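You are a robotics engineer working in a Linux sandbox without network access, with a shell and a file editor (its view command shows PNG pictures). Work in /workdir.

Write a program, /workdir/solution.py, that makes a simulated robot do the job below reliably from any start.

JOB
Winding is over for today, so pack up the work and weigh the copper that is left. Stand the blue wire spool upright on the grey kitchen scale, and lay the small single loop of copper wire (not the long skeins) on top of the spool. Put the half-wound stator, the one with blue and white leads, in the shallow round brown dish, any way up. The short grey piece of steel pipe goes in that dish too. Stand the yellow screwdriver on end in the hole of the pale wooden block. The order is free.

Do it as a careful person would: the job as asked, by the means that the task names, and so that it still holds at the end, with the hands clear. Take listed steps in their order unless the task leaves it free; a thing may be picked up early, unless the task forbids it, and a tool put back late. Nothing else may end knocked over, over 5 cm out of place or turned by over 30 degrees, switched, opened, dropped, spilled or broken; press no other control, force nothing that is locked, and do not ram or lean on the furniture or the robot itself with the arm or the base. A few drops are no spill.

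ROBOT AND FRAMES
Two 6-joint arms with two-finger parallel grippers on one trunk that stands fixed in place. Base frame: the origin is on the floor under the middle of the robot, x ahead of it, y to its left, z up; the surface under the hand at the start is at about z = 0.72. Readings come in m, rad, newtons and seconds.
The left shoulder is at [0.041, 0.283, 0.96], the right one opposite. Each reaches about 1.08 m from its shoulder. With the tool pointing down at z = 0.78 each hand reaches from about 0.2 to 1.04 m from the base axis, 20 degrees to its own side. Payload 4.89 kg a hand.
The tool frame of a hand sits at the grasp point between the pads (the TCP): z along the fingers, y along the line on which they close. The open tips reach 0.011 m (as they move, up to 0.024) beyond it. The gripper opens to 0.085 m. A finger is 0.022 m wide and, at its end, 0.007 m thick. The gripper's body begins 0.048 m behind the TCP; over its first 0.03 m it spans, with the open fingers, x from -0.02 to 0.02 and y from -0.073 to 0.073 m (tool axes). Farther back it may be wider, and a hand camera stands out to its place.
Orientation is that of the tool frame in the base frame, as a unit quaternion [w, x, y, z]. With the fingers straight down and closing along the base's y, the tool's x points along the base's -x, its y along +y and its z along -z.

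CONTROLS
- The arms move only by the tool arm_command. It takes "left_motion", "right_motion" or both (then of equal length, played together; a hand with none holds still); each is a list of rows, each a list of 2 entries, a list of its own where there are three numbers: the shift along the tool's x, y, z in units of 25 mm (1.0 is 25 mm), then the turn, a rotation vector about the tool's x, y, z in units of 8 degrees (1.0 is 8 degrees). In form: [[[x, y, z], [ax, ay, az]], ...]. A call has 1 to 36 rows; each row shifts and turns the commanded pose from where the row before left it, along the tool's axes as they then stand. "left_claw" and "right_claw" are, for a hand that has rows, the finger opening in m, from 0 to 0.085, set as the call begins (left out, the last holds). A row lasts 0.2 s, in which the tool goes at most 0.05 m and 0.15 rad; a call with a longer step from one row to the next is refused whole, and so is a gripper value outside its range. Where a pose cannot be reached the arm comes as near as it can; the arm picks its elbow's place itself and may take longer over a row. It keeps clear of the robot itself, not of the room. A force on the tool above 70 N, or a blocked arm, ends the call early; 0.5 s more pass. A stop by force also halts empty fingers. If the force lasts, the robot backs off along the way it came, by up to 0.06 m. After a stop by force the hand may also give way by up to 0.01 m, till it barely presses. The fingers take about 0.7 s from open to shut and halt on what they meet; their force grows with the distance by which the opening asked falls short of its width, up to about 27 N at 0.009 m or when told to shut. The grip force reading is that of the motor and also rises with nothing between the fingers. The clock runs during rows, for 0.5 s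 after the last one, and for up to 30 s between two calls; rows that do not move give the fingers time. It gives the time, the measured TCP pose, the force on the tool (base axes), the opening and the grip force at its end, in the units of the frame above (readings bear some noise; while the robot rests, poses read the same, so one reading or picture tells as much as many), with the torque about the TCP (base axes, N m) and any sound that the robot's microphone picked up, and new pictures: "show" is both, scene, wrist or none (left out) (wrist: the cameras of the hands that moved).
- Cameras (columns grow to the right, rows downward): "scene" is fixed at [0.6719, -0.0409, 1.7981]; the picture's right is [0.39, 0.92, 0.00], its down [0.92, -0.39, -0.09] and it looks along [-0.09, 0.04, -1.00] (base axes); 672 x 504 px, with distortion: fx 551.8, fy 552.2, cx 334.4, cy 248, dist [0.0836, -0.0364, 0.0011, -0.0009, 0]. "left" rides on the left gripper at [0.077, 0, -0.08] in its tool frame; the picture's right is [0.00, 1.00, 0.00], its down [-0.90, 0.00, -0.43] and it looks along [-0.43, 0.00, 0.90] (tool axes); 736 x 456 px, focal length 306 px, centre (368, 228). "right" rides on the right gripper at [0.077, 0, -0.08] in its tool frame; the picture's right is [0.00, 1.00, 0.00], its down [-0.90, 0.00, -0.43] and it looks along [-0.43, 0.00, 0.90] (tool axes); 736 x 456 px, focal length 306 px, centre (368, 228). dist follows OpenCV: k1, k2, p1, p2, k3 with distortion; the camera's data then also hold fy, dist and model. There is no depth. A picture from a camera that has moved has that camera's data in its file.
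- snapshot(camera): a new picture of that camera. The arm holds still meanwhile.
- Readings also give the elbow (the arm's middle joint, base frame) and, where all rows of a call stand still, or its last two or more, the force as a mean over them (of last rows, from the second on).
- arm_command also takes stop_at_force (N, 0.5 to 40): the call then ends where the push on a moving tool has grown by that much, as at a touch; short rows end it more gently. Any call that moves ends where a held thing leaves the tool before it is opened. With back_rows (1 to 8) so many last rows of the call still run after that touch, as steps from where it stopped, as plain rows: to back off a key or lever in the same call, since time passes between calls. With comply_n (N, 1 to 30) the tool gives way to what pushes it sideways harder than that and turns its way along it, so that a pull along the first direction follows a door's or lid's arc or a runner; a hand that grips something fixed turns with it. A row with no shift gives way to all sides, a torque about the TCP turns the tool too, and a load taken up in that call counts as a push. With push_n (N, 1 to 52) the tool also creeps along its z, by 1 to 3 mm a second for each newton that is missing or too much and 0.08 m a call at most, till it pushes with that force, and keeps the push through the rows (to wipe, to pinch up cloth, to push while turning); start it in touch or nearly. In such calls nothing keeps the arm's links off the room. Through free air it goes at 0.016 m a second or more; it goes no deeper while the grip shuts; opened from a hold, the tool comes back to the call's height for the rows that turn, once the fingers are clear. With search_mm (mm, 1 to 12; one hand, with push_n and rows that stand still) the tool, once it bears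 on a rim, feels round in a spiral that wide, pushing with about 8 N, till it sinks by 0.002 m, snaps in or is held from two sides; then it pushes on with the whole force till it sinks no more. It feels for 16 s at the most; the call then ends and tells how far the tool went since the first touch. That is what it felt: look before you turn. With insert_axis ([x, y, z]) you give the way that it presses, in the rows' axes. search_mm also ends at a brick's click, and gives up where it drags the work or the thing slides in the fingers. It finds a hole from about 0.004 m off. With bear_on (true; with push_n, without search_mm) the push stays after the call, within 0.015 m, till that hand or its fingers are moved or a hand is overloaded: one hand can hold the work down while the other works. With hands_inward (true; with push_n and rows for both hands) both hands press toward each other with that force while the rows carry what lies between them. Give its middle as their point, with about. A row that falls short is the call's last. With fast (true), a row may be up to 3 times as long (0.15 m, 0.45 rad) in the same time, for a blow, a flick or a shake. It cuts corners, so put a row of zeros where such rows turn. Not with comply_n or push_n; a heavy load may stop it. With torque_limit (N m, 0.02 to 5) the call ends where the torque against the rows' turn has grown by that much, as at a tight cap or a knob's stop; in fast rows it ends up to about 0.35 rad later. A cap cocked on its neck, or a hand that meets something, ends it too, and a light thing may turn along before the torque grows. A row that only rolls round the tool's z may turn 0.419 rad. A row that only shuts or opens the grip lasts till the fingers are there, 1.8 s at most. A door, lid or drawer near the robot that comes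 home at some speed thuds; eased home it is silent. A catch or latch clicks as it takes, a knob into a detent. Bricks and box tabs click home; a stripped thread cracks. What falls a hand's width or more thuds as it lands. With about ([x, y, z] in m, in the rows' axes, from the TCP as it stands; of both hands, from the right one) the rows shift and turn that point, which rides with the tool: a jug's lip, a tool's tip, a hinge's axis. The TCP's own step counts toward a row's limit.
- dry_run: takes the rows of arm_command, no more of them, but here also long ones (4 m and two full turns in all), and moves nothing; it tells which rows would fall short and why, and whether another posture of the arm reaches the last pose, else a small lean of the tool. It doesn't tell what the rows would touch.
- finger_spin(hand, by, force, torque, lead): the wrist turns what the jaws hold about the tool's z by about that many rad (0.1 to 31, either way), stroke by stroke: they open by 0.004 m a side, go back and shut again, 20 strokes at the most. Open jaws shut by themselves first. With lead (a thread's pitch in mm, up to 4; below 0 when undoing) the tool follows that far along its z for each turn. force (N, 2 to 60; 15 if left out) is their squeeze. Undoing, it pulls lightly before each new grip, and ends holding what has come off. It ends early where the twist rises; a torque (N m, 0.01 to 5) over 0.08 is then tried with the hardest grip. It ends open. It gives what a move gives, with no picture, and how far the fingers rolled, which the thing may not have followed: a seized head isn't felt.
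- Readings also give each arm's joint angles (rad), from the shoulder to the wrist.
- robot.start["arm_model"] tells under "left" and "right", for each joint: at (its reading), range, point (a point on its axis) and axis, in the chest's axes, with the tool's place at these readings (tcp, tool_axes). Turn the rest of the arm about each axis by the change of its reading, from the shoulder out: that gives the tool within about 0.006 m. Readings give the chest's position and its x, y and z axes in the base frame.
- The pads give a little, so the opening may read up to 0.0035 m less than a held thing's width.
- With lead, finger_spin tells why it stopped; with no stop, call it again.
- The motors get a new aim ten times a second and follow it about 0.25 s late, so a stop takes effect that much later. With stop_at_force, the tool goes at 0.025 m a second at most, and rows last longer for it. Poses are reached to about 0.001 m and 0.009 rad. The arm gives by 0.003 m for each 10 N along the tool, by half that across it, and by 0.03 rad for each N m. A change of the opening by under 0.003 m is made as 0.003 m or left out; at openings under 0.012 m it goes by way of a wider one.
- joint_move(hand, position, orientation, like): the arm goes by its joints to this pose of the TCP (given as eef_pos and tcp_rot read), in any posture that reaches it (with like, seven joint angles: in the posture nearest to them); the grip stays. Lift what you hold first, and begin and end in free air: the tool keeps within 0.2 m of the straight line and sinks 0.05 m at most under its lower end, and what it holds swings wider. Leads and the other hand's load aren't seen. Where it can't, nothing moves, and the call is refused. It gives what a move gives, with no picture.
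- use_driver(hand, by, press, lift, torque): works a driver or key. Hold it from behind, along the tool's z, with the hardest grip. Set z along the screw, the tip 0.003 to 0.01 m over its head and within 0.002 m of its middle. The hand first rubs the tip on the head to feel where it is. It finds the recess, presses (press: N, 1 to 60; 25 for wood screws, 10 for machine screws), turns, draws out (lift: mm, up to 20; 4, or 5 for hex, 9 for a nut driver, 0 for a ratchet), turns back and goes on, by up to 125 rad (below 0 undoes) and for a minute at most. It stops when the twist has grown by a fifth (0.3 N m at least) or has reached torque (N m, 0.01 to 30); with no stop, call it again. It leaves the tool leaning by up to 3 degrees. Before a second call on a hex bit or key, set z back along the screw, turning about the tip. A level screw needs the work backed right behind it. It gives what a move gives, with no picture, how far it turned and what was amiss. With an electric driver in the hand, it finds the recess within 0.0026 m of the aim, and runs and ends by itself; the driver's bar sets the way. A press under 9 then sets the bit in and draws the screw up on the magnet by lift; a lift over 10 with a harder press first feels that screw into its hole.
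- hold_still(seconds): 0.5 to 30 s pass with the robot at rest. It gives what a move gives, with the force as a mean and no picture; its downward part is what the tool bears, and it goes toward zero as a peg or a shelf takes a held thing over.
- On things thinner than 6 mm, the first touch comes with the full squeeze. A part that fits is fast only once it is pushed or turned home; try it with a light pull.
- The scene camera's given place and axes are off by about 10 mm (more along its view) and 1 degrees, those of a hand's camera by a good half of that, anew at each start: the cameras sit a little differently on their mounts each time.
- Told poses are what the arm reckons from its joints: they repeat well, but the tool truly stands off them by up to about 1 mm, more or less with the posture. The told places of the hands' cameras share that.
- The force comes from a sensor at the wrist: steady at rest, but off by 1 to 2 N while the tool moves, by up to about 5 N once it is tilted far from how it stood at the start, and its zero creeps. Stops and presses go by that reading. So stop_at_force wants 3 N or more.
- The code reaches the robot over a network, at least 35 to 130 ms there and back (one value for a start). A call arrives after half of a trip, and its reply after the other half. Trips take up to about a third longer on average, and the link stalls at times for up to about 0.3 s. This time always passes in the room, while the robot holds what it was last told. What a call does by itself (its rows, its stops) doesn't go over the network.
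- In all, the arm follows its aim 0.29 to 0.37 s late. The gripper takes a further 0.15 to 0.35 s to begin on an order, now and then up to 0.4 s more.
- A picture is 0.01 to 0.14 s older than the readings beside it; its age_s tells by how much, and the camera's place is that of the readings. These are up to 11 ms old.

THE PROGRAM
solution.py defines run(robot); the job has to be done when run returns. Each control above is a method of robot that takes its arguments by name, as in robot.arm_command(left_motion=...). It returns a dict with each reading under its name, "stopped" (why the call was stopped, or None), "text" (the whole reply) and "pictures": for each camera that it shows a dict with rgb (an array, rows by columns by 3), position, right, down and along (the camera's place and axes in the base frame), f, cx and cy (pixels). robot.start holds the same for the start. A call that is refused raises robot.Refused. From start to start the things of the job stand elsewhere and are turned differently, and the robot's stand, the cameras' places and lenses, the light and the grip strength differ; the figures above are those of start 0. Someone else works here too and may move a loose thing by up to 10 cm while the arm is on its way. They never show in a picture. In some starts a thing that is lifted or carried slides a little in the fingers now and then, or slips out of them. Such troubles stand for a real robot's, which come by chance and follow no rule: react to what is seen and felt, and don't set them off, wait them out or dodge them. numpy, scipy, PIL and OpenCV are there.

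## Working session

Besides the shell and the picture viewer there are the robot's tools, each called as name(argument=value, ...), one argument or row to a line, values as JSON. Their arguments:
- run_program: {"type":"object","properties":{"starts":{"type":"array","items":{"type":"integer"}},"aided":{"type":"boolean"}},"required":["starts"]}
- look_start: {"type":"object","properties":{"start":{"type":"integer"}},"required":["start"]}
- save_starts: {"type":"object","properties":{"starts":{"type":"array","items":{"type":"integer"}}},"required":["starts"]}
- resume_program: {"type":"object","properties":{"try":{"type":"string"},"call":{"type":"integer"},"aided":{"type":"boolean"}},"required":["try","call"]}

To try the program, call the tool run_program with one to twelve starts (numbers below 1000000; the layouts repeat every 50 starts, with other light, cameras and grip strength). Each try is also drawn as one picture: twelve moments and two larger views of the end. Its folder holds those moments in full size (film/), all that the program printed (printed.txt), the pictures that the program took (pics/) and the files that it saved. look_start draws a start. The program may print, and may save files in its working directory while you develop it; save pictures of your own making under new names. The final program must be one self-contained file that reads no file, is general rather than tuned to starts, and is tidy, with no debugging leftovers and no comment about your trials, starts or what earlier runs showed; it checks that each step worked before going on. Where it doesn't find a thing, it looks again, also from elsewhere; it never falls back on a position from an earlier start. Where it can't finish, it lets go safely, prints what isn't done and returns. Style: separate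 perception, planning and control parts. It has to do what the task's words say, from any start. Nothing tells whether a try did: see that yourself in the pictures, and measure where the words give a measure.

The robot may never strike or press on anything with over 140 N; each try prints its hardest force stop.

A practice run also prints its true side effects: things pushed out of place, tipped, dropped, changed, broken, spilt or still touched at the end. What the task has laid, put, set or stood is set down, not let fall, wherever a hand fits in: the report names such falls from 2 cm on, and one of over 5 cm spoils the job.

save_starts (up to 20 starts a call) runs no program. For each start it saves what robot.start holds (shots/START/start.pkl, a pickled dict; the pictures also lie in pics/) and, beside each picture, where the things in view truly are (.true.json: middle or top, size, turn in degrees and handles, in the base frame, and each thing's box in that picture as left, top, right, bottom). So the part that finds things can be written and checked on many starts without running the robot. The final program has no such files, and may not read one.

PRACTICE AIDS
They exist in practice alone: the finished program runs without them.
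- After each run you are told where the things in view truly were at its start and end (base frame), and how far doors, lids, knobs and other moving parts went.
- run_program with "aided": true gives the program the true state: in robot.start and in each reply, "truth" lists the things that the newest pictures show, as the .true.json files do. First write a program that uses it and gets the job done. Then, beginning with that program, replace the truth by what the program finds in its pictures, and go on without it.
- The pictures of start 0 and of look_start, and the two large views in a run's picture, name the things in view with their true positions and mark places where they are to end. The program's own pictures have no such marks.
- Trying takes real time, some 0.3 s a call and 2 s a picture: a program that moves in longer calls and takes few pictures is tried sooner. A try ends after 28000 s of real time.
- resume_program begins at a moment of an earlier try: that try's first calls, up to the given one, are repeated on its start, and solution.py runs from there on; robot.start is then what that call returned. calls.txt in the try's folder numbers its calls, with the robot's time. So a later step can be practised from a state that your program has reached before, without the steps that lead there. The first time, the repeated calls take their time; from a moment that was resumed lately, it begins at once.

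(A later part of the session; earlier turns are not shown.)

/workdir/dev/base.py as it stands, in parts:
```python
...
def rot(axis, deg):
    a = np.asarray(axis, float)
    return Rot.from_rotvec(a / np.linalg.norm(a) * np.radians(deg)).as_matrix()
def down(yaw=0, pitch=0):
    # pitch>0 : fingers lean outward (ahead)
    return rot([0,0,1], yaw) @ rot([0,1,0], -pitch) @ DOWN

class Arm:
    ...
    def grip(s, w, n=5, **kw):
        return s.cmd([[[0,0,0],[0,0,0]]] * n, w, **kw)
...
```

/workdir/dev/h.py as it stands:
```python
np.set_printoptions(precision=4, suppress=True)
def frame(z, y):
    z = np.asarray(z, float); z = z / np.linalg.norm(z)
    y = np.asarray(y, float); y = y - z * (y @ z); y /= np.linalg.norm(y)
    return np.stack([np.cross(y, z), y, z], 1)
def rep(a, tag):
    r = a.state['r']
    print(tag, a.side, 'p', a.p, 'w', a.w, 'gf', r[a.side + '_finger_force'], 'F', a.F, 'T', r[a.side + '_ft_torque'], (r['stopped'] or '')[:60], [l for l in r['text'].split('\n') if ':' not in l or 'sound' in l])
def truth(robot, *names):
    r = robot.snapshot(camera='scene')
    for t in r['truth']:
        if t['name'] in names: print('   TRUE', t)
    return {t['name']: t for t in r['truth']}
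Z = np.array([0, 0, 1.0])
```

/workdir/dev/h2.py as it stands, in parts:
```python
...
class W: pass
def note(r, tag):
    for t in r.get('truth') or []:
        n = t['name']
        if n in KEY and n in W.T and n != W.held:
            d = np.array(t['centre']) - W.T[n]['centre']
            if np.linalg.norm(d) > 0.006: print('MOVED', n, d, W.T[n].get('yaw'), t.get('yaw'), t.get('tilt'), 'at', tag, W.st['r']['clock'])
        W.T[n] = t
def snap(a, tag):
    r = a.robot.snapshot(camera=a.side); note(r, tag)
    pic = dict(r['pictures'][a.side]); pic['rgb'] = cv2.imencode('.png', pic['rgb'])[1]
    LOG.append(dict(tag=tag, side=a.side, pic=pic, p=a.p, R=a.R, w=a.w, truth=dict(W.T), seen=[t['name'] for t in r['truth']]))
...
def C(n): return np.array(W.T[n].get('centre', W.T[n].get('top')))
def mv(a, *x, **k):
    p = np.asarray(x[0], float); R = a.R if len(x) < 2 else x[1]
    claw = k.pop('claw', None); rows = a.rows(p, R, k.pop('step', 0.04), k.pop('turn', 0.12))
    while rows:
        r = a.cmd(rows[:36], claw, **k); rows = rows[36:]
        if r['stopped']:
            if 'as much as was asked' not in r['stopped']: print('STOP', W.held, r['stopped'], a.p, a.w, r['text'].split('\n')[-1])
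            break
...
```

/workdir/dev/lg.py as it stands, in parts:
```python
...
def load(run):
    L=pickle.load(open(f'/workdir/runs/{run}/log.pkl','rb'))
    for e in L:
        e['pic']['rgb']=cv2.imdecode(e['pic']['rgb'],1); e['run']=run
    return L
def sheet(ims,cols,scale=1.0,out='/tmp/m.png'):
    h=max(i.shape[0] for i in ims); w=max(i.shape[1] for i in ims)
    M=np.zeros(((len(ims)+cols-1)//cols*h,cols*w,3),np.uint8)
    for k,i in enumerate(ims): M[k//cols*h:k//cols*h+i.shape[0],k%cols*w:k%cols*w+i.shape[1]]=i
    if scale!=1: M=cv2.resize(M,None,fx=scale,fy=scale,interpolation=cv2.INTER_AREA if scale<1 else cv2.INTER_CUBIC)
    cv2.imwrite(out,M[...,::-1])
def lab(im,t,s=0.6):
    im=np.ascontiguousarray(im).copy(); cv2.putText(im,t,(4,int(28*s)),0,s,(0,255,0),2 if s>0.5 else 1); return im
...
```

```bash
cd /workdir; cat dev/e4.py; cat dev/e9.py; cat dev/cal0.py dev/lg.py
```

```text
LOG = []
KEY = ['blue wire spool', 'small copper coil', 'half-wound stator', 'pipe drift', 'taped screwdriver', 'ceiling fan cover', 'kitchen scale', 'pale winding stand', 'pliers', 'lined stator']
class W: pass
def note(r, tag):
    for t in r.get('truth') or []:
        n = t['name']
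        if n in KEY and n in W.T and n != W.held:
            d = np.array(t['centre']) - W.T[n]['centre']
            if np.linalg.norm(d) > 0.006: print('MOVED', n, d, W.T[n].get('yaw'), t.get('yaw'), t.get('tilt'), 'at', tag, W.st['r']['clock'])
        W.T[n] = t
def snap(a, tag):
    r = a.robot.snapshot(camera=a.side); note(r, tag)
    pic = dict(r['pictures'][a.side]); pic['rgb'] = cv2.imencode('.png', pic['rgb'])[1]
    LOG.append(dict(tag=tag, side=a.side, pic=pic, p=a.p, R=a.R, w=a.w, truth=dict(W.T), seen=[t['name'] for t in r['truth']]))
def look(a, target, dist, R, tag, claw=None):
    cam = np.array([0.077, 0, -0.08]); al = np.array([-np.sin(0.32), 0, np.cos(0.32)])
    p = np.asarray(target) - R @ (cam + al * dist)
    rows = a.rows(p, R) + [[[0,0,0],[0,0,0]]] * 2
    r = a.cmd(rows, claw)
    if r['stopped'] or np.linalg.norm(a.p - p) > 0.005: print(tag, 'short', a.p - p, r['stopped'])
    snap(a, tag)
def C(n): return np.array(W.T[n].get('centre', W.T[n].get('top')))
def mv(a, *x, **k):
    p = np.asarray(x[0], float); R = a.R if len(x) < 2 else x[1]
    claw = k.pop('claw', None); rows = a.rows(p, R, k.pop('step', 0.04), k.pop('turn', 0.12))
    while rows:
        r = a.cmd(rows[:36], claw, **k); rows = rows[36:]
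        if r['stopped']:
            if 'as much as was asked' not in r['stopped']: print('STOP', W.held, r['stopped'], a.p, a.w, r['text'].split('\n')[-1])
            break
def job(robot):
    st = {'r': robot.start}; W.st = st; W.held = None; W.T = {}; note(robot.start, 'start')
    L, Rr = Arm(robot, 'left', st), Arm(robot, 'right', st)
    park = lambda a: (mv(a, np.r_[a.p[:2], max(a.p[2], 0.95)]), mv(a, [0.45, 0.47 if a is L else -0.47, 1.02], down(), claw=0.085))
    park(L)
    for a, s in ((Rr, -1), (L, 1)):
        for k, (tx, ty, d, yaw, pit) in enumerate([(0.40, 0.12, 0.38, 0, -15), (0.62, 0.12, 0.36, 50, 0), (0.74, 0.08, 0.34, 0, 25), (0.74, 0.08, 0.36, -60, 10), (0.82, 0.12, 0.34, 0, -10)]):
            look(a, [tx, ty * s, 0.72], d, down(yaw * s, pit), 'survey%d' % k)
        park(a)
    def hold(a, n, tag):
        snap(a, tag); print(tag, 'w', a.w, 'F', a.F, 'rel', (a.R.T @ (C(n) - a.p)).round(3), W.T[n].get('tilt'))
    # pipe
    n = 'pipe drift'
    look(Rr, C(n), 0.22, down(0, 10), 'pipe_a'); look(Rr, C(n), 0.2, down(0, -15), 'pipe_b')
    for k in range(2):
        c = C(n); g = np.array([c[0], c[1], 0.749]); mv(Rr, g + Z * 0.04, down((W.T[n]['yaw'] + 90) % 180 - 90), claw=0.026); snap(Rr, 'pipe_pre')
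        if np.linalg.norm(C(n) - c) < 0.004: break
    mv(Rr, g, step=0.004, stop_at_force=4); snap(Rr, 'pipe_at'); Rr.grip(0.0); W.held = n
    mv(Rr, Rr.p + Z * 0.06, step=0.02); hold(Rr, n, 'pipe_lift')
    d = C('ceiling fan cover'); mv(Rr, [d[0] + 0.08, d[1], 0.84], down(0), step=0.03); hold(Rr, n, 'pipe_over')
    d = C('ceiling fan cover'); mv(Rr, [d[0] + 0.06, d[1], 0.80], down(0))
    mv(Rr, [d[0] + 0.06, d[1], 0.74], step=0.004, stop_at_force=4); print('pipe down', Rr.p[2])
    Rr.grip(0.028); mv(Rr, Rr.p + Z * 0.1, step=0.02); snap(Rr, 'pipe_done'); W.held = None
    # screwdriver
    n = 'taped screwdriver'
    look(Rr, C(n), 0.24, down(0, 10), 'sd_a', 0.085); look(Rr, C(n), 0.22, down(0, -15), 'sd_b')
    for k in range(2):
        t = W.T[n]; c = C(n); a = rot(Z, t['yaw']) @ [1, 0, 0]; R = down(t['yaw'], 0); gp = c - a * 0.04
        mv(Rr, gp + Z * 0.09, R, claw=0.04); snap(Rr, 'sd_pre')
        if np.linalg.norm(C(n) - c) < 0.004: break
    mv(Rr, gp + Z * 0.035); mv(Rr, np.r_[gp[:2], 0.747], step=0.004, stop_at_force=4); snap(Rr, 'sd_at'); Rr.grip(0.0); W.held = n
    tip = R.T @ (c + a * 0.097 - Z * 0.002 - Rr.p)
    mv(Rr, Rr.p + Z * 0.1, step=0.02); hold(Rr, n, 'sd_lift')
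    b = C('pale winding stand'); R2 = frame([-1, 0, 0], [0, 1, 0]); p2 = np.r_[b[:2], 0.79] - R2 @ tip
    mv(Rr, [0.6, -0.2, 0.97], R2); mv(Rr, p2); hold(Rr, n, 'sd_over')
    look(L, [b[0], b[1], 0.79], 0.33, down(-90, 25), 'sd_obs')
    b = C('pale winding stand'); p2 = np.r_[b[:2], 0.79] - R2 @ tip; mv(Rr, p2)
    mv(Rr, p2 - Z * 0.08, step=0.004, stop_at_force=4); print('sd tip at', (Rr.p + R2 @ tip)[2])
    Rr.grip(0.06, 6); mv(Rr, Rr.p + [0.1, 0, 0.03], step=0.02); snap(L, 'sd_done'); W.held = None
    mv(Rr, [0.6, -0.3, 1.0], down()); park(Rr)
    # stator
    n = 'half-wound stator'
    look(L, C(n), 0.25, down(0, -10), 'st_a'); look(L, C(n), 0.24, down(-60, 20), 'st_b'); look(L, C(n), 0.24, down(20, 25), 'st_c')
    for k in range(2):
        c = C(n); Y = rot(Z, W.T[n]['yaw'] + 91); ax = Y @ [0.283, 0.29, 0.914]; y = Y @ [-0.93, 0.36, 0]; y = y - ax * (y @ ax); y /= np.linalg.norm(y)
        z = -Z + y * y[2]; R = frame(z, y); g = c + ax * 0.04 - R[:, 2] * 0.008
        mv(L, g - R[:, 2] * 0.08, R, claw=0.05); snap(L, 'st_pre')
        if np.linalg.norm(C(n) - c) < 0.004: break
    mv(L, g, step=0.01, stop_at_force=8); snap(L, 'st_at'); L.grip(0.0, 6); W.held = n
    mv(L, L.p + Z * 0.06, step=0.01); hold(L, n, 'st_lift')
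    d = C('ceiling fan cover'); off = L.p - c + ax * 0.035
    mv(L, np.r_[d[:2] + off[:2], L.p[2]], step=0.025); hold(L, n, 'st_over')
    d = C('ceiling fan cover'); mv(L, np.r_[d[:2] + off[:2], L.p[2]], step=0.025)
    mv(L, L.p - Z * 0.07, step=0.004, stop_at_force=6); print('st down', L.p[2] - g[2], L.F)
    mv(L, L.p - Z * 0.003); L.grip(0.05, 6); mv(L, L.p + Z * 0.1, step=0.02); snap(L, 'st_done'); W.held = None
    print(W.T[n]['centre'] - d, W.T[n]['tilt'])
    # spool
    n = 'blue wire spool'
    look(L, C(n), 0.27, down(0, 15), 'sp_a', 0.085); look(L, C(n), 0.25, down(0, -5), 'sp_b')
    for k in range(2):
        c = C(n); g = c + [0, 0.0365, 0.044]; mv(L, g + Z * 0.06, down(), claw=0.066); snap(L, 'sp_pre')
        if np.linalg.norm(C(n) - c) < 0.004: break
    mv(L, g, step=0.01, stop_at_force=8); snap(L, 'sp_at'); L.grip(0.0, 6); W.held = n
    mv(L, L.p + Z * 0.04, step=0.01); hold(L, n, 'sp_lift')
    pan = C('kitchen scale pan'); mv(L, np.r_[pan[:2] + [0, 0.0365], L.p[2]], step=0.025); hold(L, n, 'sp_over')
    pan = C('kitchen scale pan'); mv(L, np.r_[pan[:2] + [0, 0.0365], L.p[2]], step=0.025)
    mv(L, L.p - Z * 0.04, step=0.004, stop_at_force=5); mv(L, L.p - Z * 0.005); L.grip(0.066, 6)
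    mv(L, L.p + Z * 0.01); L.grip(None, 3); print('sp released', L.F)
    if L.F[2] < -3: return
    mv(L, L.p + Z * 0.1, step=0.02); snap(L, 'sp_done'); W.held = None
    # coil
    n = 'small copper coil'
    look(L, C(n), 0.22, down(0, 10), 'co_a', 0.085); look(L, C(n), 0.2, down(0, -15), 'co_b')
    for k in range(2):
        c = C(n); q = np.array(W.T[n]['corners']); e = q[0] + q[1] - q[2] - q[3]; yaw = (np.degrees(np.arctan2(e[1], e[0])) + 90) % 180 - 90
        g = np.r_[c[:2], 0.7445]; mv(L, g + Z * 0.04, down(yaw), claw=0.066); snap(L, 'co_pre')
        if np.linalg.norm(C(n) - c) < 0.004: break
    mv(L, g, step=0.004, stop_at_force=4); L.grip(0.04, 6); W.held = n
    mv(L, L.p + Z * 0.13, step=0.02); hold(L, n, 'co_lift')
    s = C('blue wire spool'); mv(L, np.r_[s[:2], L.p[2]], step=0.025); hold(L, n, 'co_over')
    s = C('blue wire spool'); mv(L, np.r_[s[:2], L.p[2]], step=0.025)
    mv(L, L.p - Z * 0.04, step=0.004, stop_at_force=4); mv(L, L.p + Z * 0.002); L.grip(0.066); mv(L, L.p + Z * 0.1, step=0.02); snap(L, 'co_done')
    park(L)
def run(robot):
    try: job(robot)
    finally: pickle.dump(LOG, open('log.pkl', 'wb'))
def job(robot):
    st = {'r': robot.start}; W.st = st; W.held = None; W.T = {}; note(robot.start, 'start')
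    L, Rr = Arm(robot, 'left', st), Arm(robot, 'right', st)
    def f(tag):
        L.grip(None, 3); print(tag, '%.1f,%.1f,%.1f' % (*(L.F - F0),), end='; ')
    n = 'blue wire spool'; W.held = n
    c = C(n); g = c + [0, 0.0365, 0.044]
    mv(L, [0.6, 0.45, 1.0], down())
    look(Rr, np.r_[c[:2], 0.76], 0.25, down(60, 50), 'side')
    mv(L, g + Z * 0.06, down(), claw=0.066)
    mv(L, g, step=0.01, stop_at_force=8); L.grip(None, 3); F0 = L.F; L.grip(0.0, 6); f('shut')
    mv(L, L.p + Z * 0.006); f('up'); p0, R0 = L.p, L.R
    d = rot(Z, -28) @ [1, 0, 0]; piv = np.r_[c[:2], 0.727] - d * 0.0625
    for a in (10, 20, 30, 40, 50, 60, 40, 20, 0):
        Q = rot(np.cross(d, Z), a); sh = d * 0.125 * (1 - np.cos(np.radians(a))) * 0.7
        mv(L, piv + Q @ (p0 - piv) + sh, Q @ R0, turn=0.06, step=0.015); f('a%d' % a)
        if a in (20, 40, 60): snap(Rr, 'side')
    mv(L, L.p + Z * 0.03); f('up'); mv(L, L.p - d * 0.03); f('probe'); snap(Rr, 'side')
import pickle,numpy as np,cv2,glob,sys,itertools
from scipy.spatial.transform import Rotation as Rot
from scipy.optimize import least_squares
class Cam:
    def __init__(s,pic,d=np.zeros(7)):
        s.pic=pic; s.rgb=pic['rgb']
        R=np.stack([pic['right'],pic['down'],pic['along']],1); R=Rot.from_matrix(R).as_matrix()
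        s.p=pic['position']+R@d[3:6]; s.R=R@Rot.from_rotvec(d[:3]).as_matrix()
        s.f=pic['f']*(1+d[6]); s.c=np.array([pic['cx'],pic['cy']])-0.5
    def proj(s,X):
        q=(np.asarray(X)-s.p)@s.R
        return q[...,:2]/q[...,2:]*s.f+s.c
    def ray(s,uv):
        uv=np.asarray(uv,float)
        d=np.concatenate([(uv-s.c)/s.f,np.ones(uv.shape[:-1]+(1,))],-1)@s.R.T
        return d/np.linalg.norm(d,axis=-1,keepdims=True)
    def plane(s,uv,z):
        d=s.ray(uv); return s.p+d*((z-s.p[2])/d[...,2:])
    def ortho(s,c,z,half,res):
        n=int(round(2*half/res)); g=(np.arange(n)-(n-1)/2)*res
        X=np.stack(np.broadcast_arrays(c[0]+g[:,None],c[1]+g[None,:],z),-1)
        uv=s.proj(X).astype(np.float32)
        return cv2.remap(s.rgb,uv[...,0],uv[...,1],cv2.INTER_CUBIC),X,uv
def load(d,n): return pickle.load(open(f'{d}/{n}.pkl','rb'))['pic']
def calib(pics):
    feats=[]
    sift=cv2.SIFT_create(4000,contrastThreshold=0.01)
    for p in pics:
        c=Cam(p); ctr=c.plane([368,160],0.72)
        o,X,uv=c.ortho(ctr,0.72,0.25,0.0008)
        m=((uv[...,0]>8)&(uv[...,0]<728)&(uv[...,1]>8)&(uv[...,1]<275)).astype(np.uint8)
        k,de=sift.detectAndCompute(cv2.cvtColor(o,cv2.COLOR_RGB2GRAY),m)
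        pt=np.array([q.pt for q in k]); W=np.c_[X[0,0,0]+pt[:,1]*0.0008,X[0,0,1]+pt[:,0]*0.0008,np.full(len(pt),0.72)]
        feats.append((W,c.proj(W),de))
    M=[]
    for i,j in itertools.combinations(range(len(pics)),2):
        mm=cv2.BFMatcher().knnMatch(feats[i][2],feats[j][2],k=2)
        g=[(a.queryIdx,a.trainIdx) for a,b in mm if a.distance<0.7*b.distance and np.linalg.norm(feats[i][0][a.queryIdx]-feats[j][0][a.trainIdx])<0.03]
        if len(g)>5:
            g=np.array(g); M.append((i,j,feats[i][1][g[:,0]],feats[j][1][g[:,1]])); print(i,j,len(g),end=' | ')
    def res(x):
        C=[Cam(p,x[:7]) for p in pics]
        return np.concatenate([(C[i].plane(a,x[7])-C[j].plane(b,x[7]))[:,:2].ravel() for i,j,a,b in M]+[x[:7]/np.array([.01]*3+[.006]*3+[.01])*3e-4])/3e-4
    x=np.r_[np.zeros(7),0.72]
    for fs in (10,1):
        r=least_squares(res,x,loss='cauchy',f_scale=fs,x_scale=0.01); x=r.x
    print('\n',np.degrees(x[:3]).round(2),(x[3:6]*1e3).round(2),x[6:].round(4),'med',np.median(abs(r.fun))*0.3)
    return x
if __name__=='__main__':
    d='runs/003_start0'
    x=calib([load(d,n) for n in ['sd','pipe','pipe2','stator','stator2','coil','block','block2']]); np.save('/tmp/calR0.npy',x)
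    x=calib([load(d,n) for n in ['spool','spool2','scale','dish']])
import pickle,cv2,numpy as np,sys
def load(run):
    L=pickle.load(open(f'/workdir/runs/{run}/log.pkl','rb'))
    for e in L:
        e['pic']['rgb']=cv2.imdecode(e['pic']['rgb'],1); e['run']=run
    return L
def sheet(ims,cols,scale=1.0,out='/tmp/m.png'):
    h=max(i.shape[0] for i in ims); w=max(i.shape[1] for i in ims)
    M=np.zeros(((len(ims)+cols-1)//cols*h,cols*w,3),np.uint8)
    for k,i in enumerate(ims): M[k//cols*h:k//cols*h+i.shape[0],k%cols*w:k%cols*w+i.shape[1]]=i
    if scale!=1: M=cv2.resize(M,None,fx=scale,fy=scale,interpolation=cv2.INTER_AREA if scale<1 else cv2.INTER_CUBIC)
    cv2.imwrite(out,M[...,::-1])
def lab(im,t,s=0.6):
    im=np.ascontiguousarray(im).copy(); cv2.putText(im,t,(4,int(28*s)),0,s,(0,255,0),2 if s>0.5 else 1); return im
if __name__=='__main__':
    ims=[]
    for a in sys.argv[3:]:
        run,tags=a.split(':')
        L=load(run)
        for t in tags.split(','):
            ims+=[lab(e['pic']['rgb'],run+' '+t) for e in L if e['tag']==t]
    sheet(ims,int(sys.argv[1]),float(sys.argv[2]))
```

```bash
cd /workdir; python3 dev/lg.py 2 0.9 011_start8:side; ls runs/011_start8 runs/011_start8/pics; cat runs/011_start8/printed.txt | cut -c1-600
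```

```text
runs/011_start8:
calls.txt
film
film.png
log.pkl
pics
printed.txt
solution.py

runs/011_start8/pics:
000_left.json
000_left.png
000_right.json
000_right.png
000_scene.json
000_scene.png
003_right.json
003_right.png
019_right.json
019_right.png
024_right.json
024_right.png
031_right.json
031_right.png
034_right.json
034_right.png
038_right.json
038_right.png
046_right.json
046_right.png
shut -0.5,-0.5,-0.1; up 0.4,-0.3,-6.5; a10 2.9,-2.9,0.0; a20 4.4,-1.9,2.4; a30 5.9,-0.8,6.6; a40 3.7,0.1,12.7; a50 4.1,-7.7,25.9; STOP blue wire spool stopped in row 3 (left hand): the held thing left the tool; the commanded pose is now the measured one [0.6557 0.3089 0.8228] 0.0509 stopped in row 3 (left hand): the held thing left the tool; the commanded pose is now the measured one
a60 4.9,-6.6,4.2; a40 2.5,-4.7,2.6; a20 -1.5,-1.7,5.8; a0 -0.6,1.0,6.2; up -0.2,0.0,-0.4; probe 0.3,-0.5,-0.1; 
```

View /tmp/m.png

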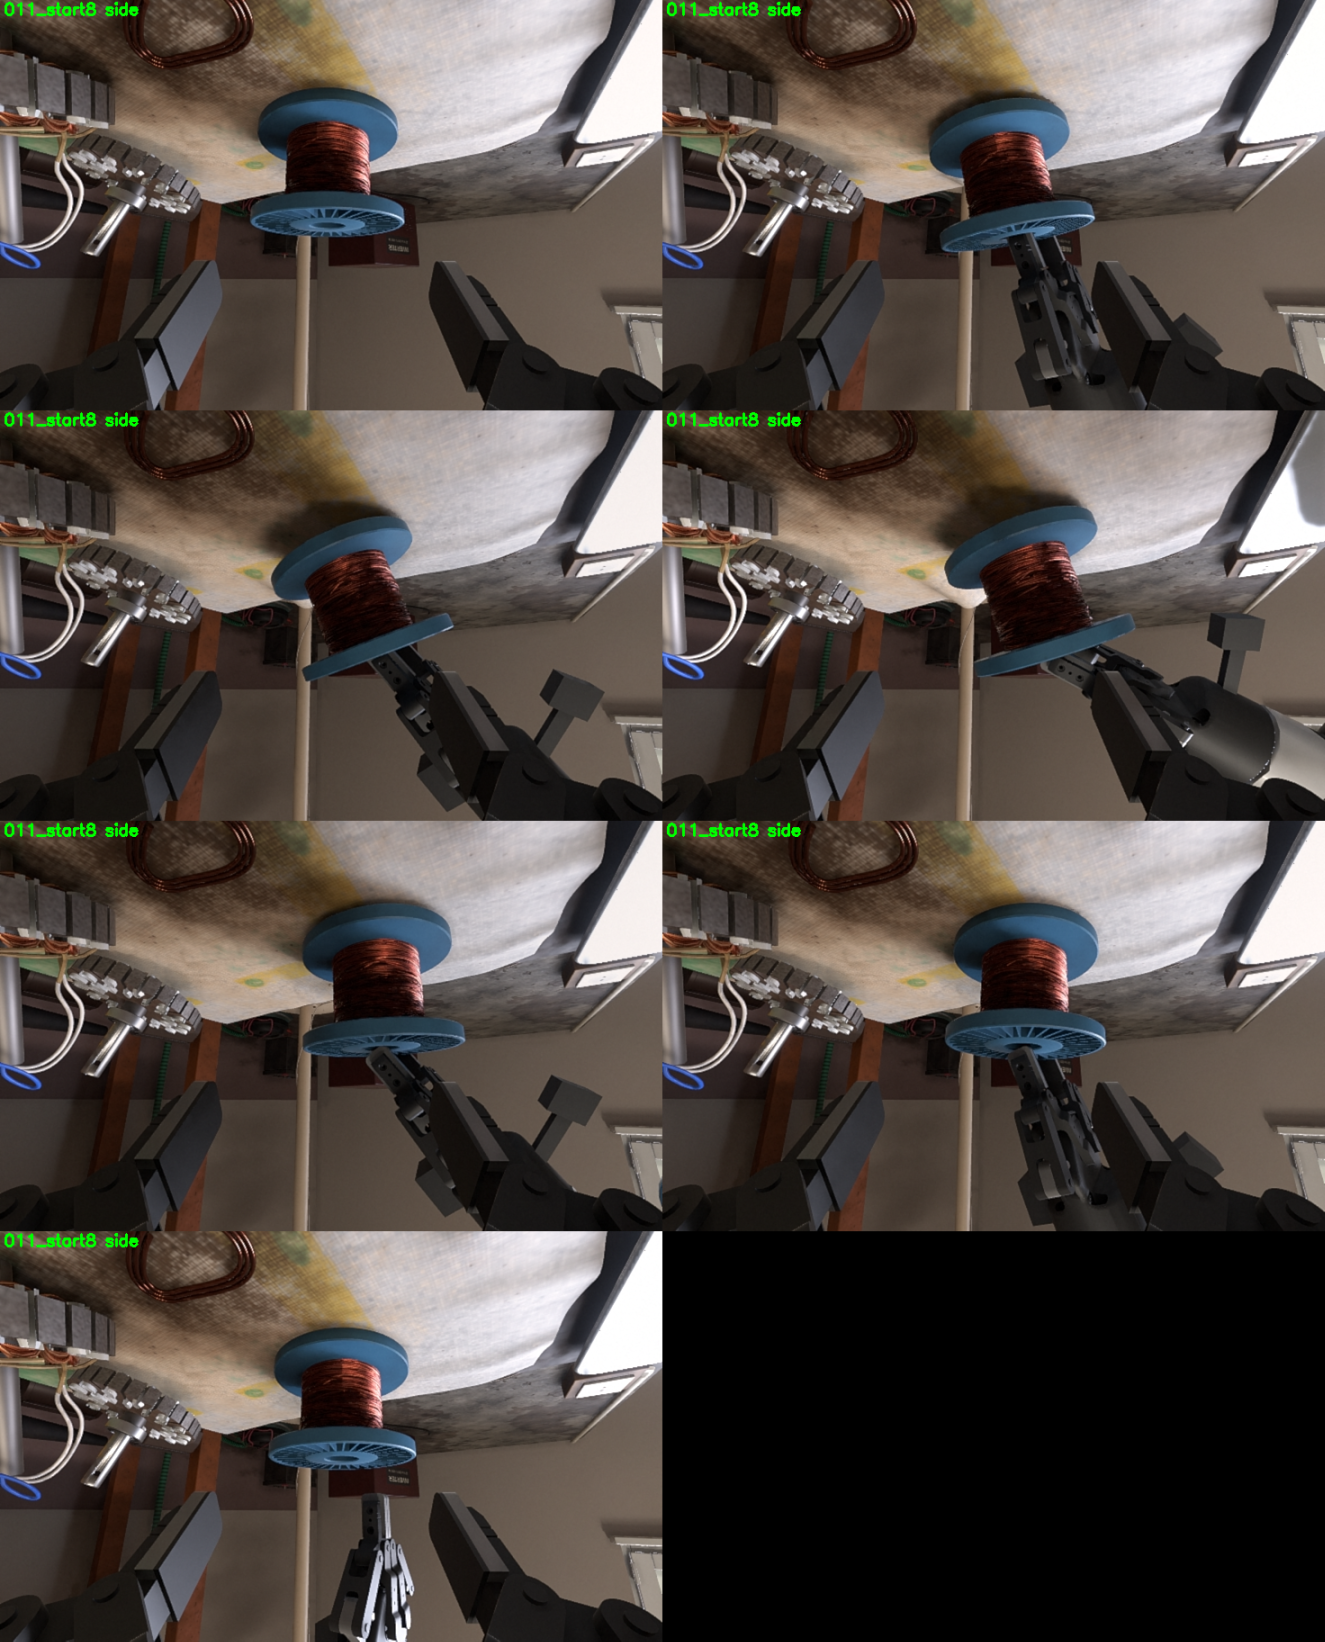

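View /workdir/start0/pics/000_scene.png

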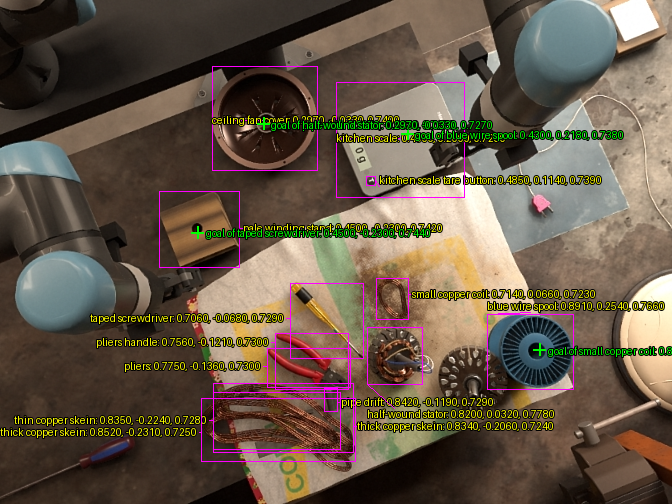

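```bash
cd /workdir; for r in 009_start8 010_start5 010_start8; do echo $r; cut -c1-900 runs/$r/printed.txt; python3 -c "
import sys; sys.path.insert(0,'dev')
from lg import *
print([e['tag'] for e in load('$r')])"; done; cat dev/e7.py dev/e8.py
```

```text
009_start8
side short [-0.0552  0.0417  0.0458] None
shut 0.6,-2.1,2.4|0.07; up 3.1,-2.2,-7.0|0.13; MOVED small copper coil [0.001 0.002 0.01 ] None None None at side 23.4
up 2.6,-4.0,-7.9|-0.09; MOVED small copper coil [0.005 0.    0.01 ] None None None at side 26.4
wait 2.4,-3.5,-8.0|-0.09; wait 2.6,-3.5,-8.2|-0.09; wait 2.8,-3.3,-7.6|-0.10; up 3.6,-4.4,-9.2|-0.09; MOVED small copper coil [0.006 0.004 0.007] None None None at side 46.2
MOVED half-wound stator [-0.005 -0.037  0.001] -91.0 -89.0 21 at side 46.2
wait 3.6,-4.2,-9.0|-0.10; wait 3.5,-4.0,-9.5|-0.09; wait 3.5,-4.2,-8.7|-0.09; 
['side', 'side', 'side', 'side', 'side', 'side']
010_start5
shut 2.1,-2.9,0.3|0.10 w54.0 R-0,-0,0; [-0.0018 -0.0023  0.01  ]
pin 1.3,-0.5,0.5|0.05 w54.0 R-4,-2,15; up 0.2,-0.6,-6.3|0.00 w54.0 R-4,-2,15; away -1.2,-3.5,-6.2|0.00 w54.0 R-3,-2,14; away -1.3,-6.0,-6.3|0.02 w54.0 R-1,0,14; away -1.4,-7.6,-6.4|0.16 w54.0 R-0,1,14; away -3.0,-9.5,-6.7|0.25 w54.0 R2,3,13; away -4.7,-13.3,-6.3|0.25 w54.3 R4,6,12; away -4.5,-13.1,-7.0|0.26 w54.9 R5,7,12; MOVED taped screwdriver [0.004 0.006 0.   ] 21.0 20.0 30 at side 33.7
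up -4.2,-14.5,-10.7|0.28 w54.9 R6,8,12; up -6.3,-14.3,-13.2|0.28 w54.9 R8,10,11; up -8.0,-16.8,-17.4|0.35 w54.9 R10,13,12; up -8.8,-18.5,-22.3|0.33 w54.9 R11,15,14; up -8.6,-18.7,-25.4|0.31 w54.9 R11,15,18; MOVED small copper coil [0.    0.001 0.007] None None None at side 44.2
['side', 'side', 'side']
010_start8
shut 0.2,0.0,0.0|0.00 w54.1 R0,-0,-0; [-0.0024 -0.0016  0.0104]
pin 1.3,0.0,-0.1|0.04 w54.1 R-4,-3,14; up 0.7,-1.1,-6.6|0.03 w54.1 R-5,-3,14; away -1.6,-4.3,-6.7|-0.05 w54.1 R-3,-2,14; away -3.7,-6.1,-6.6|-0.08 w54.4 R-1,-0,13; away -5.2,-8.6,-7.2|-0.15 w54.4 R2,2,11; away -8.2,-11.0,-7.8|-0.18 w54.4 R4,5,11; away -10.1,-13.3,-7.4|-0.22 w54.4 R7,8,10; away -12.2,-15.4,-6.8|-0.29 w54.4 R10,11,9; MOVED small copper coil [0.004 0.007 0.001] None None None at side 35.4
MOVED taped screwdriver [0.004 0.008 0.   ] 21.0 20.0 30 at side 35.4
up -12.5,-15.9,-12.7|-0.27 w54.7 R10,11,10; up -12.5,-17.2,-17.3|-0.20 w54.7 R12,13,9; up -7.0,-13.1,-13.5|0.33 w54.7 R7,12,10; up -4.7,-10.6,-13.9|0.28 w55.0 R4,8,11; up -6.5,-12.2,-17.8|0.29 w55.0 R5,10,11; 
['side', 'side', 'side']
def job(robot):
    st = {'r': robot.start}; W.st = st; W.held = None; W.T = {}; note(robot.start, 'start')
    L, Rr = Arm(robot, 'left', st), Arm(robot, 'right', st)
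    def f(tag):
        L.grip(None, 3); print(tag, '%.1f,%.1f,%.1f|%.2f' % (*(L.F - F0), st['r']['left_ft_torque'][2]), end='; ')
    n = 'blue wire spool'; W.held = n
    c = C(n); g = c + [0, 0.0365, 0.044]
    mv(Rr, [0.5, -0.35, 1.0], down())
    look(L, np.r_[c[:2] + [0.05, -0.03], 0.73], 0.2, down(0, -50), 'side')
    mv(L, [0.6, 0.45, 1.0], down())
    look(Rr, np.r_[c[:2] + [0.05, -0.03], 0.73], 0.25, down(100, 25), 'side')
    mv(L, g + Z * 0.06, down(), claw=0.066)
    mv(L, g, step=0.01, stop_at_force=8); L.grip(None, 3); F0 = L.F; L.grip(0.0, 6); f('shut')
    mv(L, L.p + Z * 0.03, step=0.01); f('up'); snap(Rr, 'side')
    mv(L, L.p + Z * 0.03, step=0.01); f('up'); snap(Rr, 'side')
    for k in range(3):
        st['r'] = robot.hold_still(seconds=4); f('wait')
    mv(L, L.p + Z * 0.02, step=0.01); f('up'); snap(Rr, 'side')
    for k in range(3):
        st['r'] = robot.hold_still(seconds=4); f('wait')
    snap(Rr, 'side')
def job(robot):
    st = {'r': robot.start}; W.st = st; W.held = None; W.T = {}; note(robot.start, 'start')
    L, Rr = Arm(robot, 'left', st), Arm(robot, 'right', st)
    def f(tag):
        L.grip(None, 3); print(tag, '%.1f,%.1f,%.1f|%.2f w%.1f R%.0f,%.0f,%.0f' % (*(L.F - F0), st['r']['left_ft_torque'][2], L.w * 1e3, *Rr.F), end='; ')
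    n = 'blue wire spool'; W.held = n
    c = C(n); g = c + [0, 0.0365, 0.044]
    mv(Rr, [0.5, -0.2, 1.0], down(), claw=0.0)
    mv(L, g + Z * 0.06, down(), claw=0.066)
    mv(L, g, step=0.01, stop_at_force=8); L.grip(None, 3); F0 = L.F; L.grip(0.0, 6); f('shut')
    yaw = 45; d = rot(Z, yaw) @ [1, 0, 0]
    R = down(yaw, 20); pin = np.r_[(c - d * 0.085)[:2], 0.7215] - R[:, 2] * 0.024
    mv(Rr, pin - R[:, 2] * 0.12, R); mv(Rr, pin - R[:, 2] * 0.01); print(Rr.p - pin)
    mv(Rr, pin - Z * 0.01, step=0.004, stop_at_force=5)
    mv(Rr, Rr.p - Z * 0.008, step=0.004); f('pin'); snap(Rr, 'side')
    mv(L, L.p + Z * 0.006); f('up')
    for k in range(6):
        mv(L, L.p + d * 0.005); f('away')
    snap(Rr, 'side')
    for k in range(5):
        mv(L, L.p + Z * 0.01); f('up')
    snap(Rr, 'side')
```

```bash
cd /workdir; python3 -c "
import sys; sys.path.insert(0,'dev')
from lg import *
ims=[np.ascontiguousarray(e['pic']['rgb'][:300][::-1,::-1]) for r in ['009_start8','010_start8'] for e in load(r)]
sheet(ims[:5]+ims[6:],2,1.0)"
```

```text
(no output)
```

View /tmp/m.png

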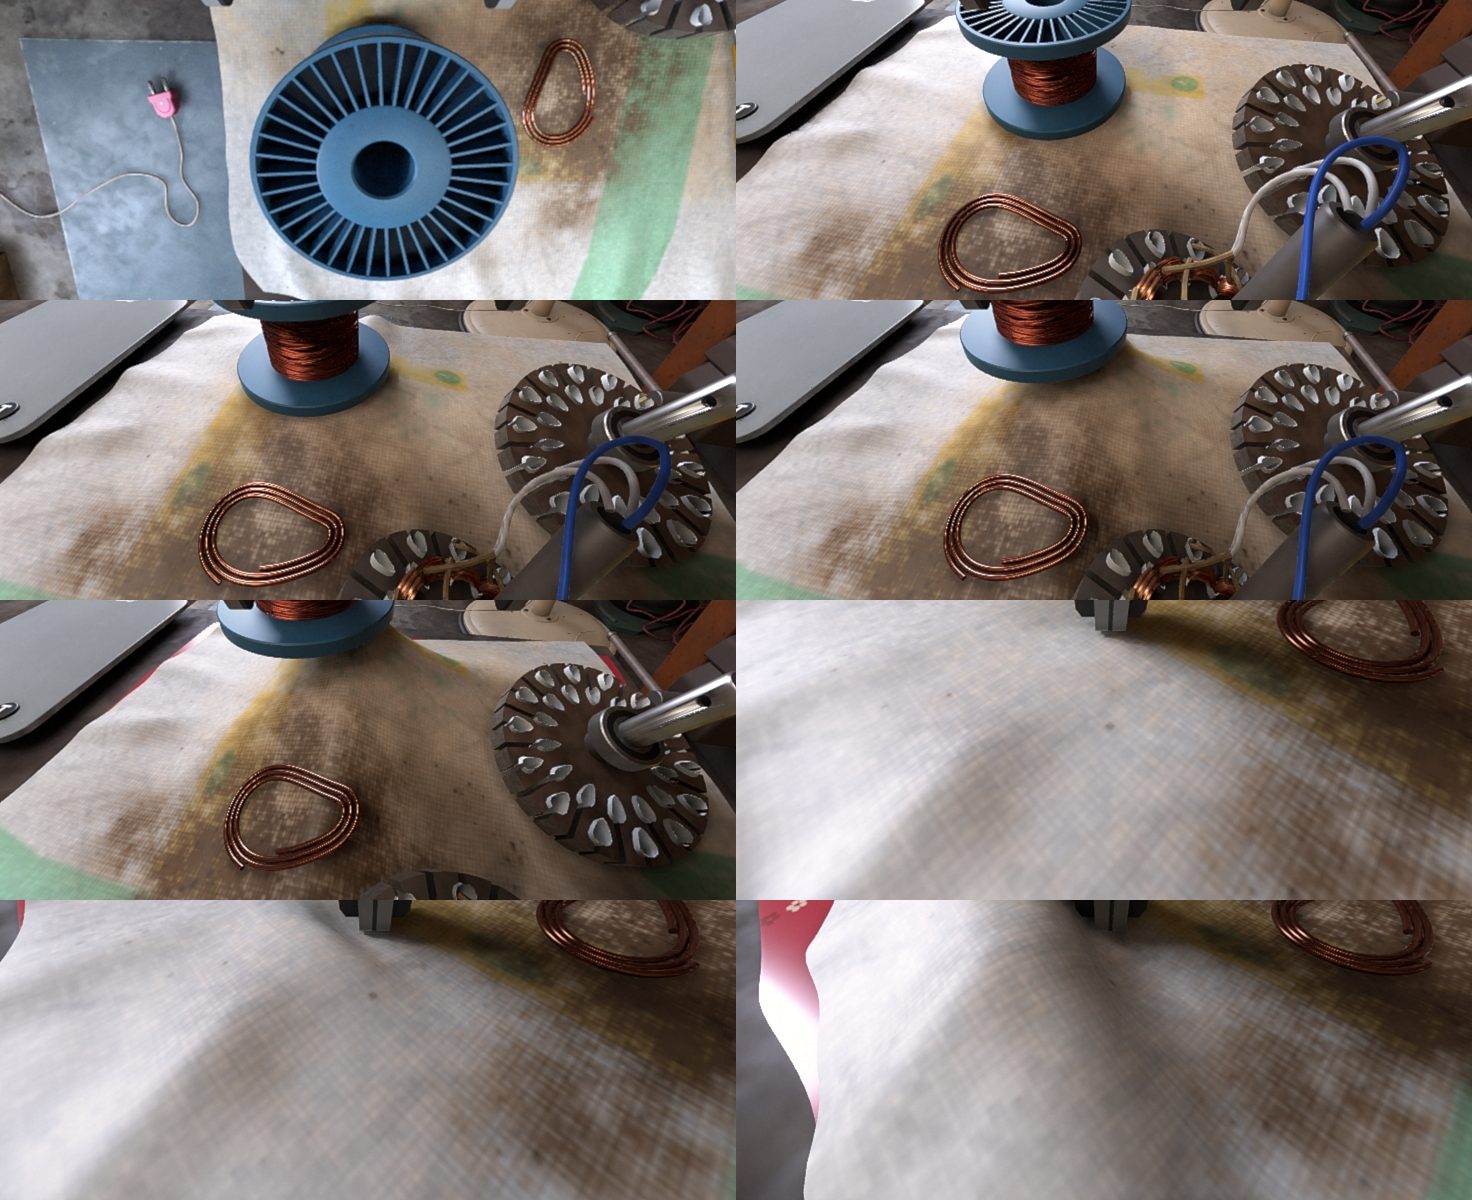

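```bash
cd /workdir; cat > dev/e10.py <<'E'
def side(a, tgt, az, el, dist, tag):
    # camera stands at azimuth az from the target and looks down at it by el degrees, camera above the fingers
    R = down(az, -(90 - el + 18))
    cam = np.array([0.077, 0, -0.08]); al = np.array([-np.sin(0.32), 0, np.cos(0.32)])
    p = np.asarray(tgt) - R @ (cam + al * dist)
    mv(a, p, R); a.grip(None, 2)
    if np.linalg.norm(a.p - p) > 0.005: print(tag, 'short', a.p - p)
    snap(a, tag)
def job(robot):
    st = {'r': robot.start}; W.st = st; W.held = None; W.T = {}; note(robot.start, 'start')
    L, Rr = Arm(robot, 'left', st), Arm(robot, 'right', st)
    def f(tag):
        Rr.grip(None, 3); print(tag, '%.1f,%.1f,%.1f' % (*(Rr.F - F0),), np.round(np.array(st['r']['right_ft_torque']) - T0, 2), end='; ')
    n = 'blue wire spool'; W.held = n
    c = C(n); g = c + [0, -0.0365, 0.044]; print(c)
    mv(L, [0.6, 0.5, 1.05], down())
    def views(tag, dz):
        for az in (140, 90, 45):
            side(L, np.r_[c[:2] + (rot(Z, az) @ [0.06, 0, 0])[:2], 0.725 + dz], az, 42, 0.235, tag)
        mv(L, [0.6, 0.5, 1.05], down(90, -50))
    views('rest', 0)
    mv(Rr, [0.6, 0, 1.0], down()); mv(Rr, g + Z * 0.06, down(), claw=0.066)
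    mv(Rr, g, step=0.01, stop_at_force=8); Rr.grip(None, 3); F0 = Rr.F; T0 = st['r']['right_ft_torque']; Rr.grip(0.0, 6); f('shut')
    mv(Rr, Rr.p + Z * 0.015, step=0.005); f('up')
    mv(Rr, Rr.p + Z * 0.02, step=0.005); f('up')
    views('lift', 0.03)
E
cat dev/base.py dev/h.py dev/h2.py dev/e10.py > solution.py
```

```text
(no output)
```

run_program(
  starts=[8,5],
  aided=true,
)

```text
start 8: the program ran to its end; ended at 48 s after 31 calls; force stops 0; side effects: spool blue is still touched; picture: runs/012_start8/film.png
truly, at the start (base frame, m): pipe drift middle [0.842, -0.069, 0.729], turned -9.0 degrees; ceiling fan cover middle [0.378, 0.001, 0.74], turned -86.0 degrees; blue wire spool middle [0.704, 0.25, 0.766], turned -107.0 degrees; kitchen scale pan top [0.43, 0.268, 0.738], turned 0.0 degrees; small copper coil middle [0.714, 0.116, 0.723]; half-wound stator middle [0.82, 0.082, 0.778], turned -91.0 degrees; taped screwdriver middle [0.706, -0.018, 0.729], turned 21.0 degrees; pale winding stand bore top [0.45, -0.18, 0.744], turned -90.0 degrees; pliers middle [0.775, -0.086, 0.73], turned 38.0 degrees; pliers handle middle [0.756, -0.071, 0.73], turned to -0.0 degrees (shut 0.0, open 32.0); kitchen scale middle [0.43, 0.25, 0.729], turned 0.0 degrees; pale winding stand middle [0.45, -0.18, 0.742], turned -90.0 degrees; thin copper skein middle [0.835, -0.174, 0.728]; thick copper skein middle [0.834, -0.156, 0.724]; kitchen scale tare button middle [0.485, 0.164, 0.739], slid to -0.0 (shut 0.0, open 0.002); thick copper skein middle [0.852, -0.181, 0.725]
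truly, at the end (base frame, m): pipe drift middle [0.842, -0.069, 0.729], turned -9.0 degrees; ceiling fan cover middle [0.378, 0.001, 0.74], turned -86.0 degrees; blue wire spool middle [0.704, 0.249, 0.8], turned -107.0 degrees; kitchen scale pan top [0.43, 0.268, 0.738], turned 0.0 degrees; small copper coil middle [0.716, 0.116, 0.736]; half-wound stator middle [0.82, 0.082, 0.778], turned -91.0 degrees; taped screwdriver middle [0.707, -0.018, 0.729], turned 21.0 degrees; pale winding stand bore top [0.45, -0.18, 0.744], turned -90.0 degrees; stator lead middle [0.831, 0.114, 0.81]; stator lead middle [0.837, 0.119, 0.808]; stator lead middle [0.827, 0.087, 0.825]; woven sack middle [0.758, 0.057, 0.725], its own corners [[0.549, 0.349, 0.722], [0.558, -0.229, 0.722], [0.982, -0.248, 0.721], [0.989, 0.367, 0.721]], 100% lying open; stator bearing middle [0.908, 0.184, 0.773], turned to -0.0 degrees (shut 0.0, open 360.0); flowered oilcloth middle [0.761, 0.043, 0.72], its own corners [[0.549, 0.336, 0.72], [0.566, -0.257, 0.72], [0.978, -0.263, 0.72], [0.985, 0.344, 0.72]], 100% lying open; lined stator middle [0.909, 0.183, 0.776], turned -81.0 degrees; kitchen scale tare button middle [0.485, 0.164, 0.739], slid to -0.0 (shut 0.0, open 0.002)
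truly, parts that move: pliers handle turns from 0 (shut) to 32 (open) degrees: -0 at the start, -0 to -0 on the way, -0 at the end; kitchen scale tare button slides from 0 (shut) to 2 (open) mm: -0 at the start, -0 to -0 on the way, -0 at the end; stator bearing turns from 0 (shut) to 360 (open) degrees: 0 at the start, 0 to 0 on the way, -0 at the end; vice tommy bar slides from 0 (shut) to 132 (open) mm: -0 at the start, -0 to -0 on the way, -0 at the end; vice screw turns from 0 (shut) to 5040 (open) degrees: 0.1 at the start, 0.1 to 0.1 on the way, 0.1 at the end
[0.704 0.25  0.766]
rest short [-0.038   0.0154  0.0003]
shut -0.3,0.6,-0.2 [-0.05 -0.04 -0.04]; up 1.3,-1.4,-7.2 [-0.2  -0.07 -0.04]; up 2.4,-1.3,-8.3 [-0.42 -0.19 -0.05]; MOVED small copper coil [0.002 0.    0.013] None None None at lift 38.8
lift short [-0.0384  0.0155 -0.0006]

start 5: the program ran to its end; ended at 48 s after 31 calls; force stops 0; side effects: spool blue is still touched; picture: runs/012_start5/film.png
truly, at the start (base frame, m): pipe drift middle [0.892, -0.169, 0.729], turned -9.0 degrees; ceiling fan cover middle [0.411, -0.092, 0.74], turned 91.0 degrees; blue wire spool middle [0.757, 0.167, 0.766], turned 165.0 degrees; kitchen scale pan top [0.48, 0.168, 0.738], turned 0.0 degrees; small copper coil middle [0.764, 0.016, 0.723]; half-wound stator middle [0.87, -0.018, 0.778], turned -91.0 degrees; taped screwdriver middle [0.756, -0.118, 0.729], turned 21.0 degrees; pale winding stand bore top [0.5, -0.28, 0.744], turned -90.0 degrees; pale winding stand middle [0.5, -0.28, 0.742], turned -90.0 degrees; pliers handle middle [0.806, -0.171, 0.73], turned to -0.0 degrees (shut 0.0, open 32.0); kitchen scale tare button middle [0.535, 0.064, 0.739], slid to -0.0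 (shut 0.0, open 0.002); pliers middle [0.825, -0.186, 0.73], turned 38.0 degrees; kitchen scale middle [0.48, 0.15, 0.729], turned 0.0 degrees; stator lead middle [0.881, 0.014, 0.81]; stator lead middle [0.887, 0.019, 0.808]; stator lead middle [0.877, -0.013, 0.825]
truly, at the end (base frame, m): pipe drift middle [0.892, -0.169, 0.729], turned -9.0 degrees; ceiling fan cover middle [0.411, -0.092, 0.74], turned 91.0 degrees; blue wire spool middle [0.758, 0.165, 0.8], turned 164.0 degrees; kitchen scale pan top [0.48, 0.168, 0.738], turned 0.0 degrees; small copper coil middle [0.764, 0.017, 0.725]; half-wound stator middle [0.87, -0.018, 0.778], turned -91.0 degrees; taped screwdriver middle [0.756, -0.118, 0.729], turned 21.0 degrees; stator lead middle [0.881, 0.014, 0.81]; stator lead middle [0.887, 0.019, 0.808]; stator lead middle [0.877, -0.013, 0.825]; woven sack middle [0.808, -0.043, 0.725], its own corners [[0.597, 0.249, 0.722], [0.608, -0.33, 0.722], [1.032, -0.348, 0.721], [1.041, 0.267, 0.721]], 100% lying open; stator bearing middle [0.958, 0.084, 0.773], turned to -0.0 degrees (shut 0.0, open 360.0); lined stator middle [0.959, 0.083, 0.776], turned -81.0 degrees; flowered oilcloth middle [0.811, -0.057, 0.72], its own corners [[0.6, 0.236, 0.72], [0.616, -0.357, 0.72], [1.028, -0.363, 0.72], [1.035, 0.244, 0.72]], 100% lying open; kitchen scale tare button middle [0.535, 0.064, 0.739], slid to -0.0 (shut 0.0, open 0.002); kitchen scale middle [0.48, 0.15, 0.729], turned 0.0 degrees
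truly, parts that move: pliers handle turns from 0 (shut) to 32 (open) degrees: -0 at the start, -0 to -0 on the way, -0 at the end; kitchen scale tare button slides from 0 (shut) to 2 (open) mm: -0 at the start, -0 to -0 on the way, -0 at the end; stator bearing turns from 0 (shut) to 360 (open) degrees: 0 at the start, 0 to 0 on the way, -0 at the end
[0.757 0.167 0.766]
rest short [-0.0555  0.0226  0.    ]
shut 0.3,3.1,-0.2 [ 0.01 -0.07  0.01]; up -0.5,0.1,-6.8 [-0.18 -0.07 -0.01]; up 0.0,-0.1,-7.2 [-0.31 -0.04 -0.03]; lift short [-0.0562  0.0218 -0.0003]
```

```bash
cd /workdir; python3 -c "
import sys; sys.path.insert(0,'dev')
from lg import *
ims=[]
for r in ['012_start8','012_start5']:
    ims+=[lab(cv2.resize(np.ascontiguousarray(e['pic']['rgb'][40:290,188:548][::-1,::-1]),None,fx=1.5,fy=1.5,interpolation=cv2.INTER_CUBIC),r+e['tag']) for e in load(r)]
sheet(ims,3,1.0)"
```

```text
(no output)
```

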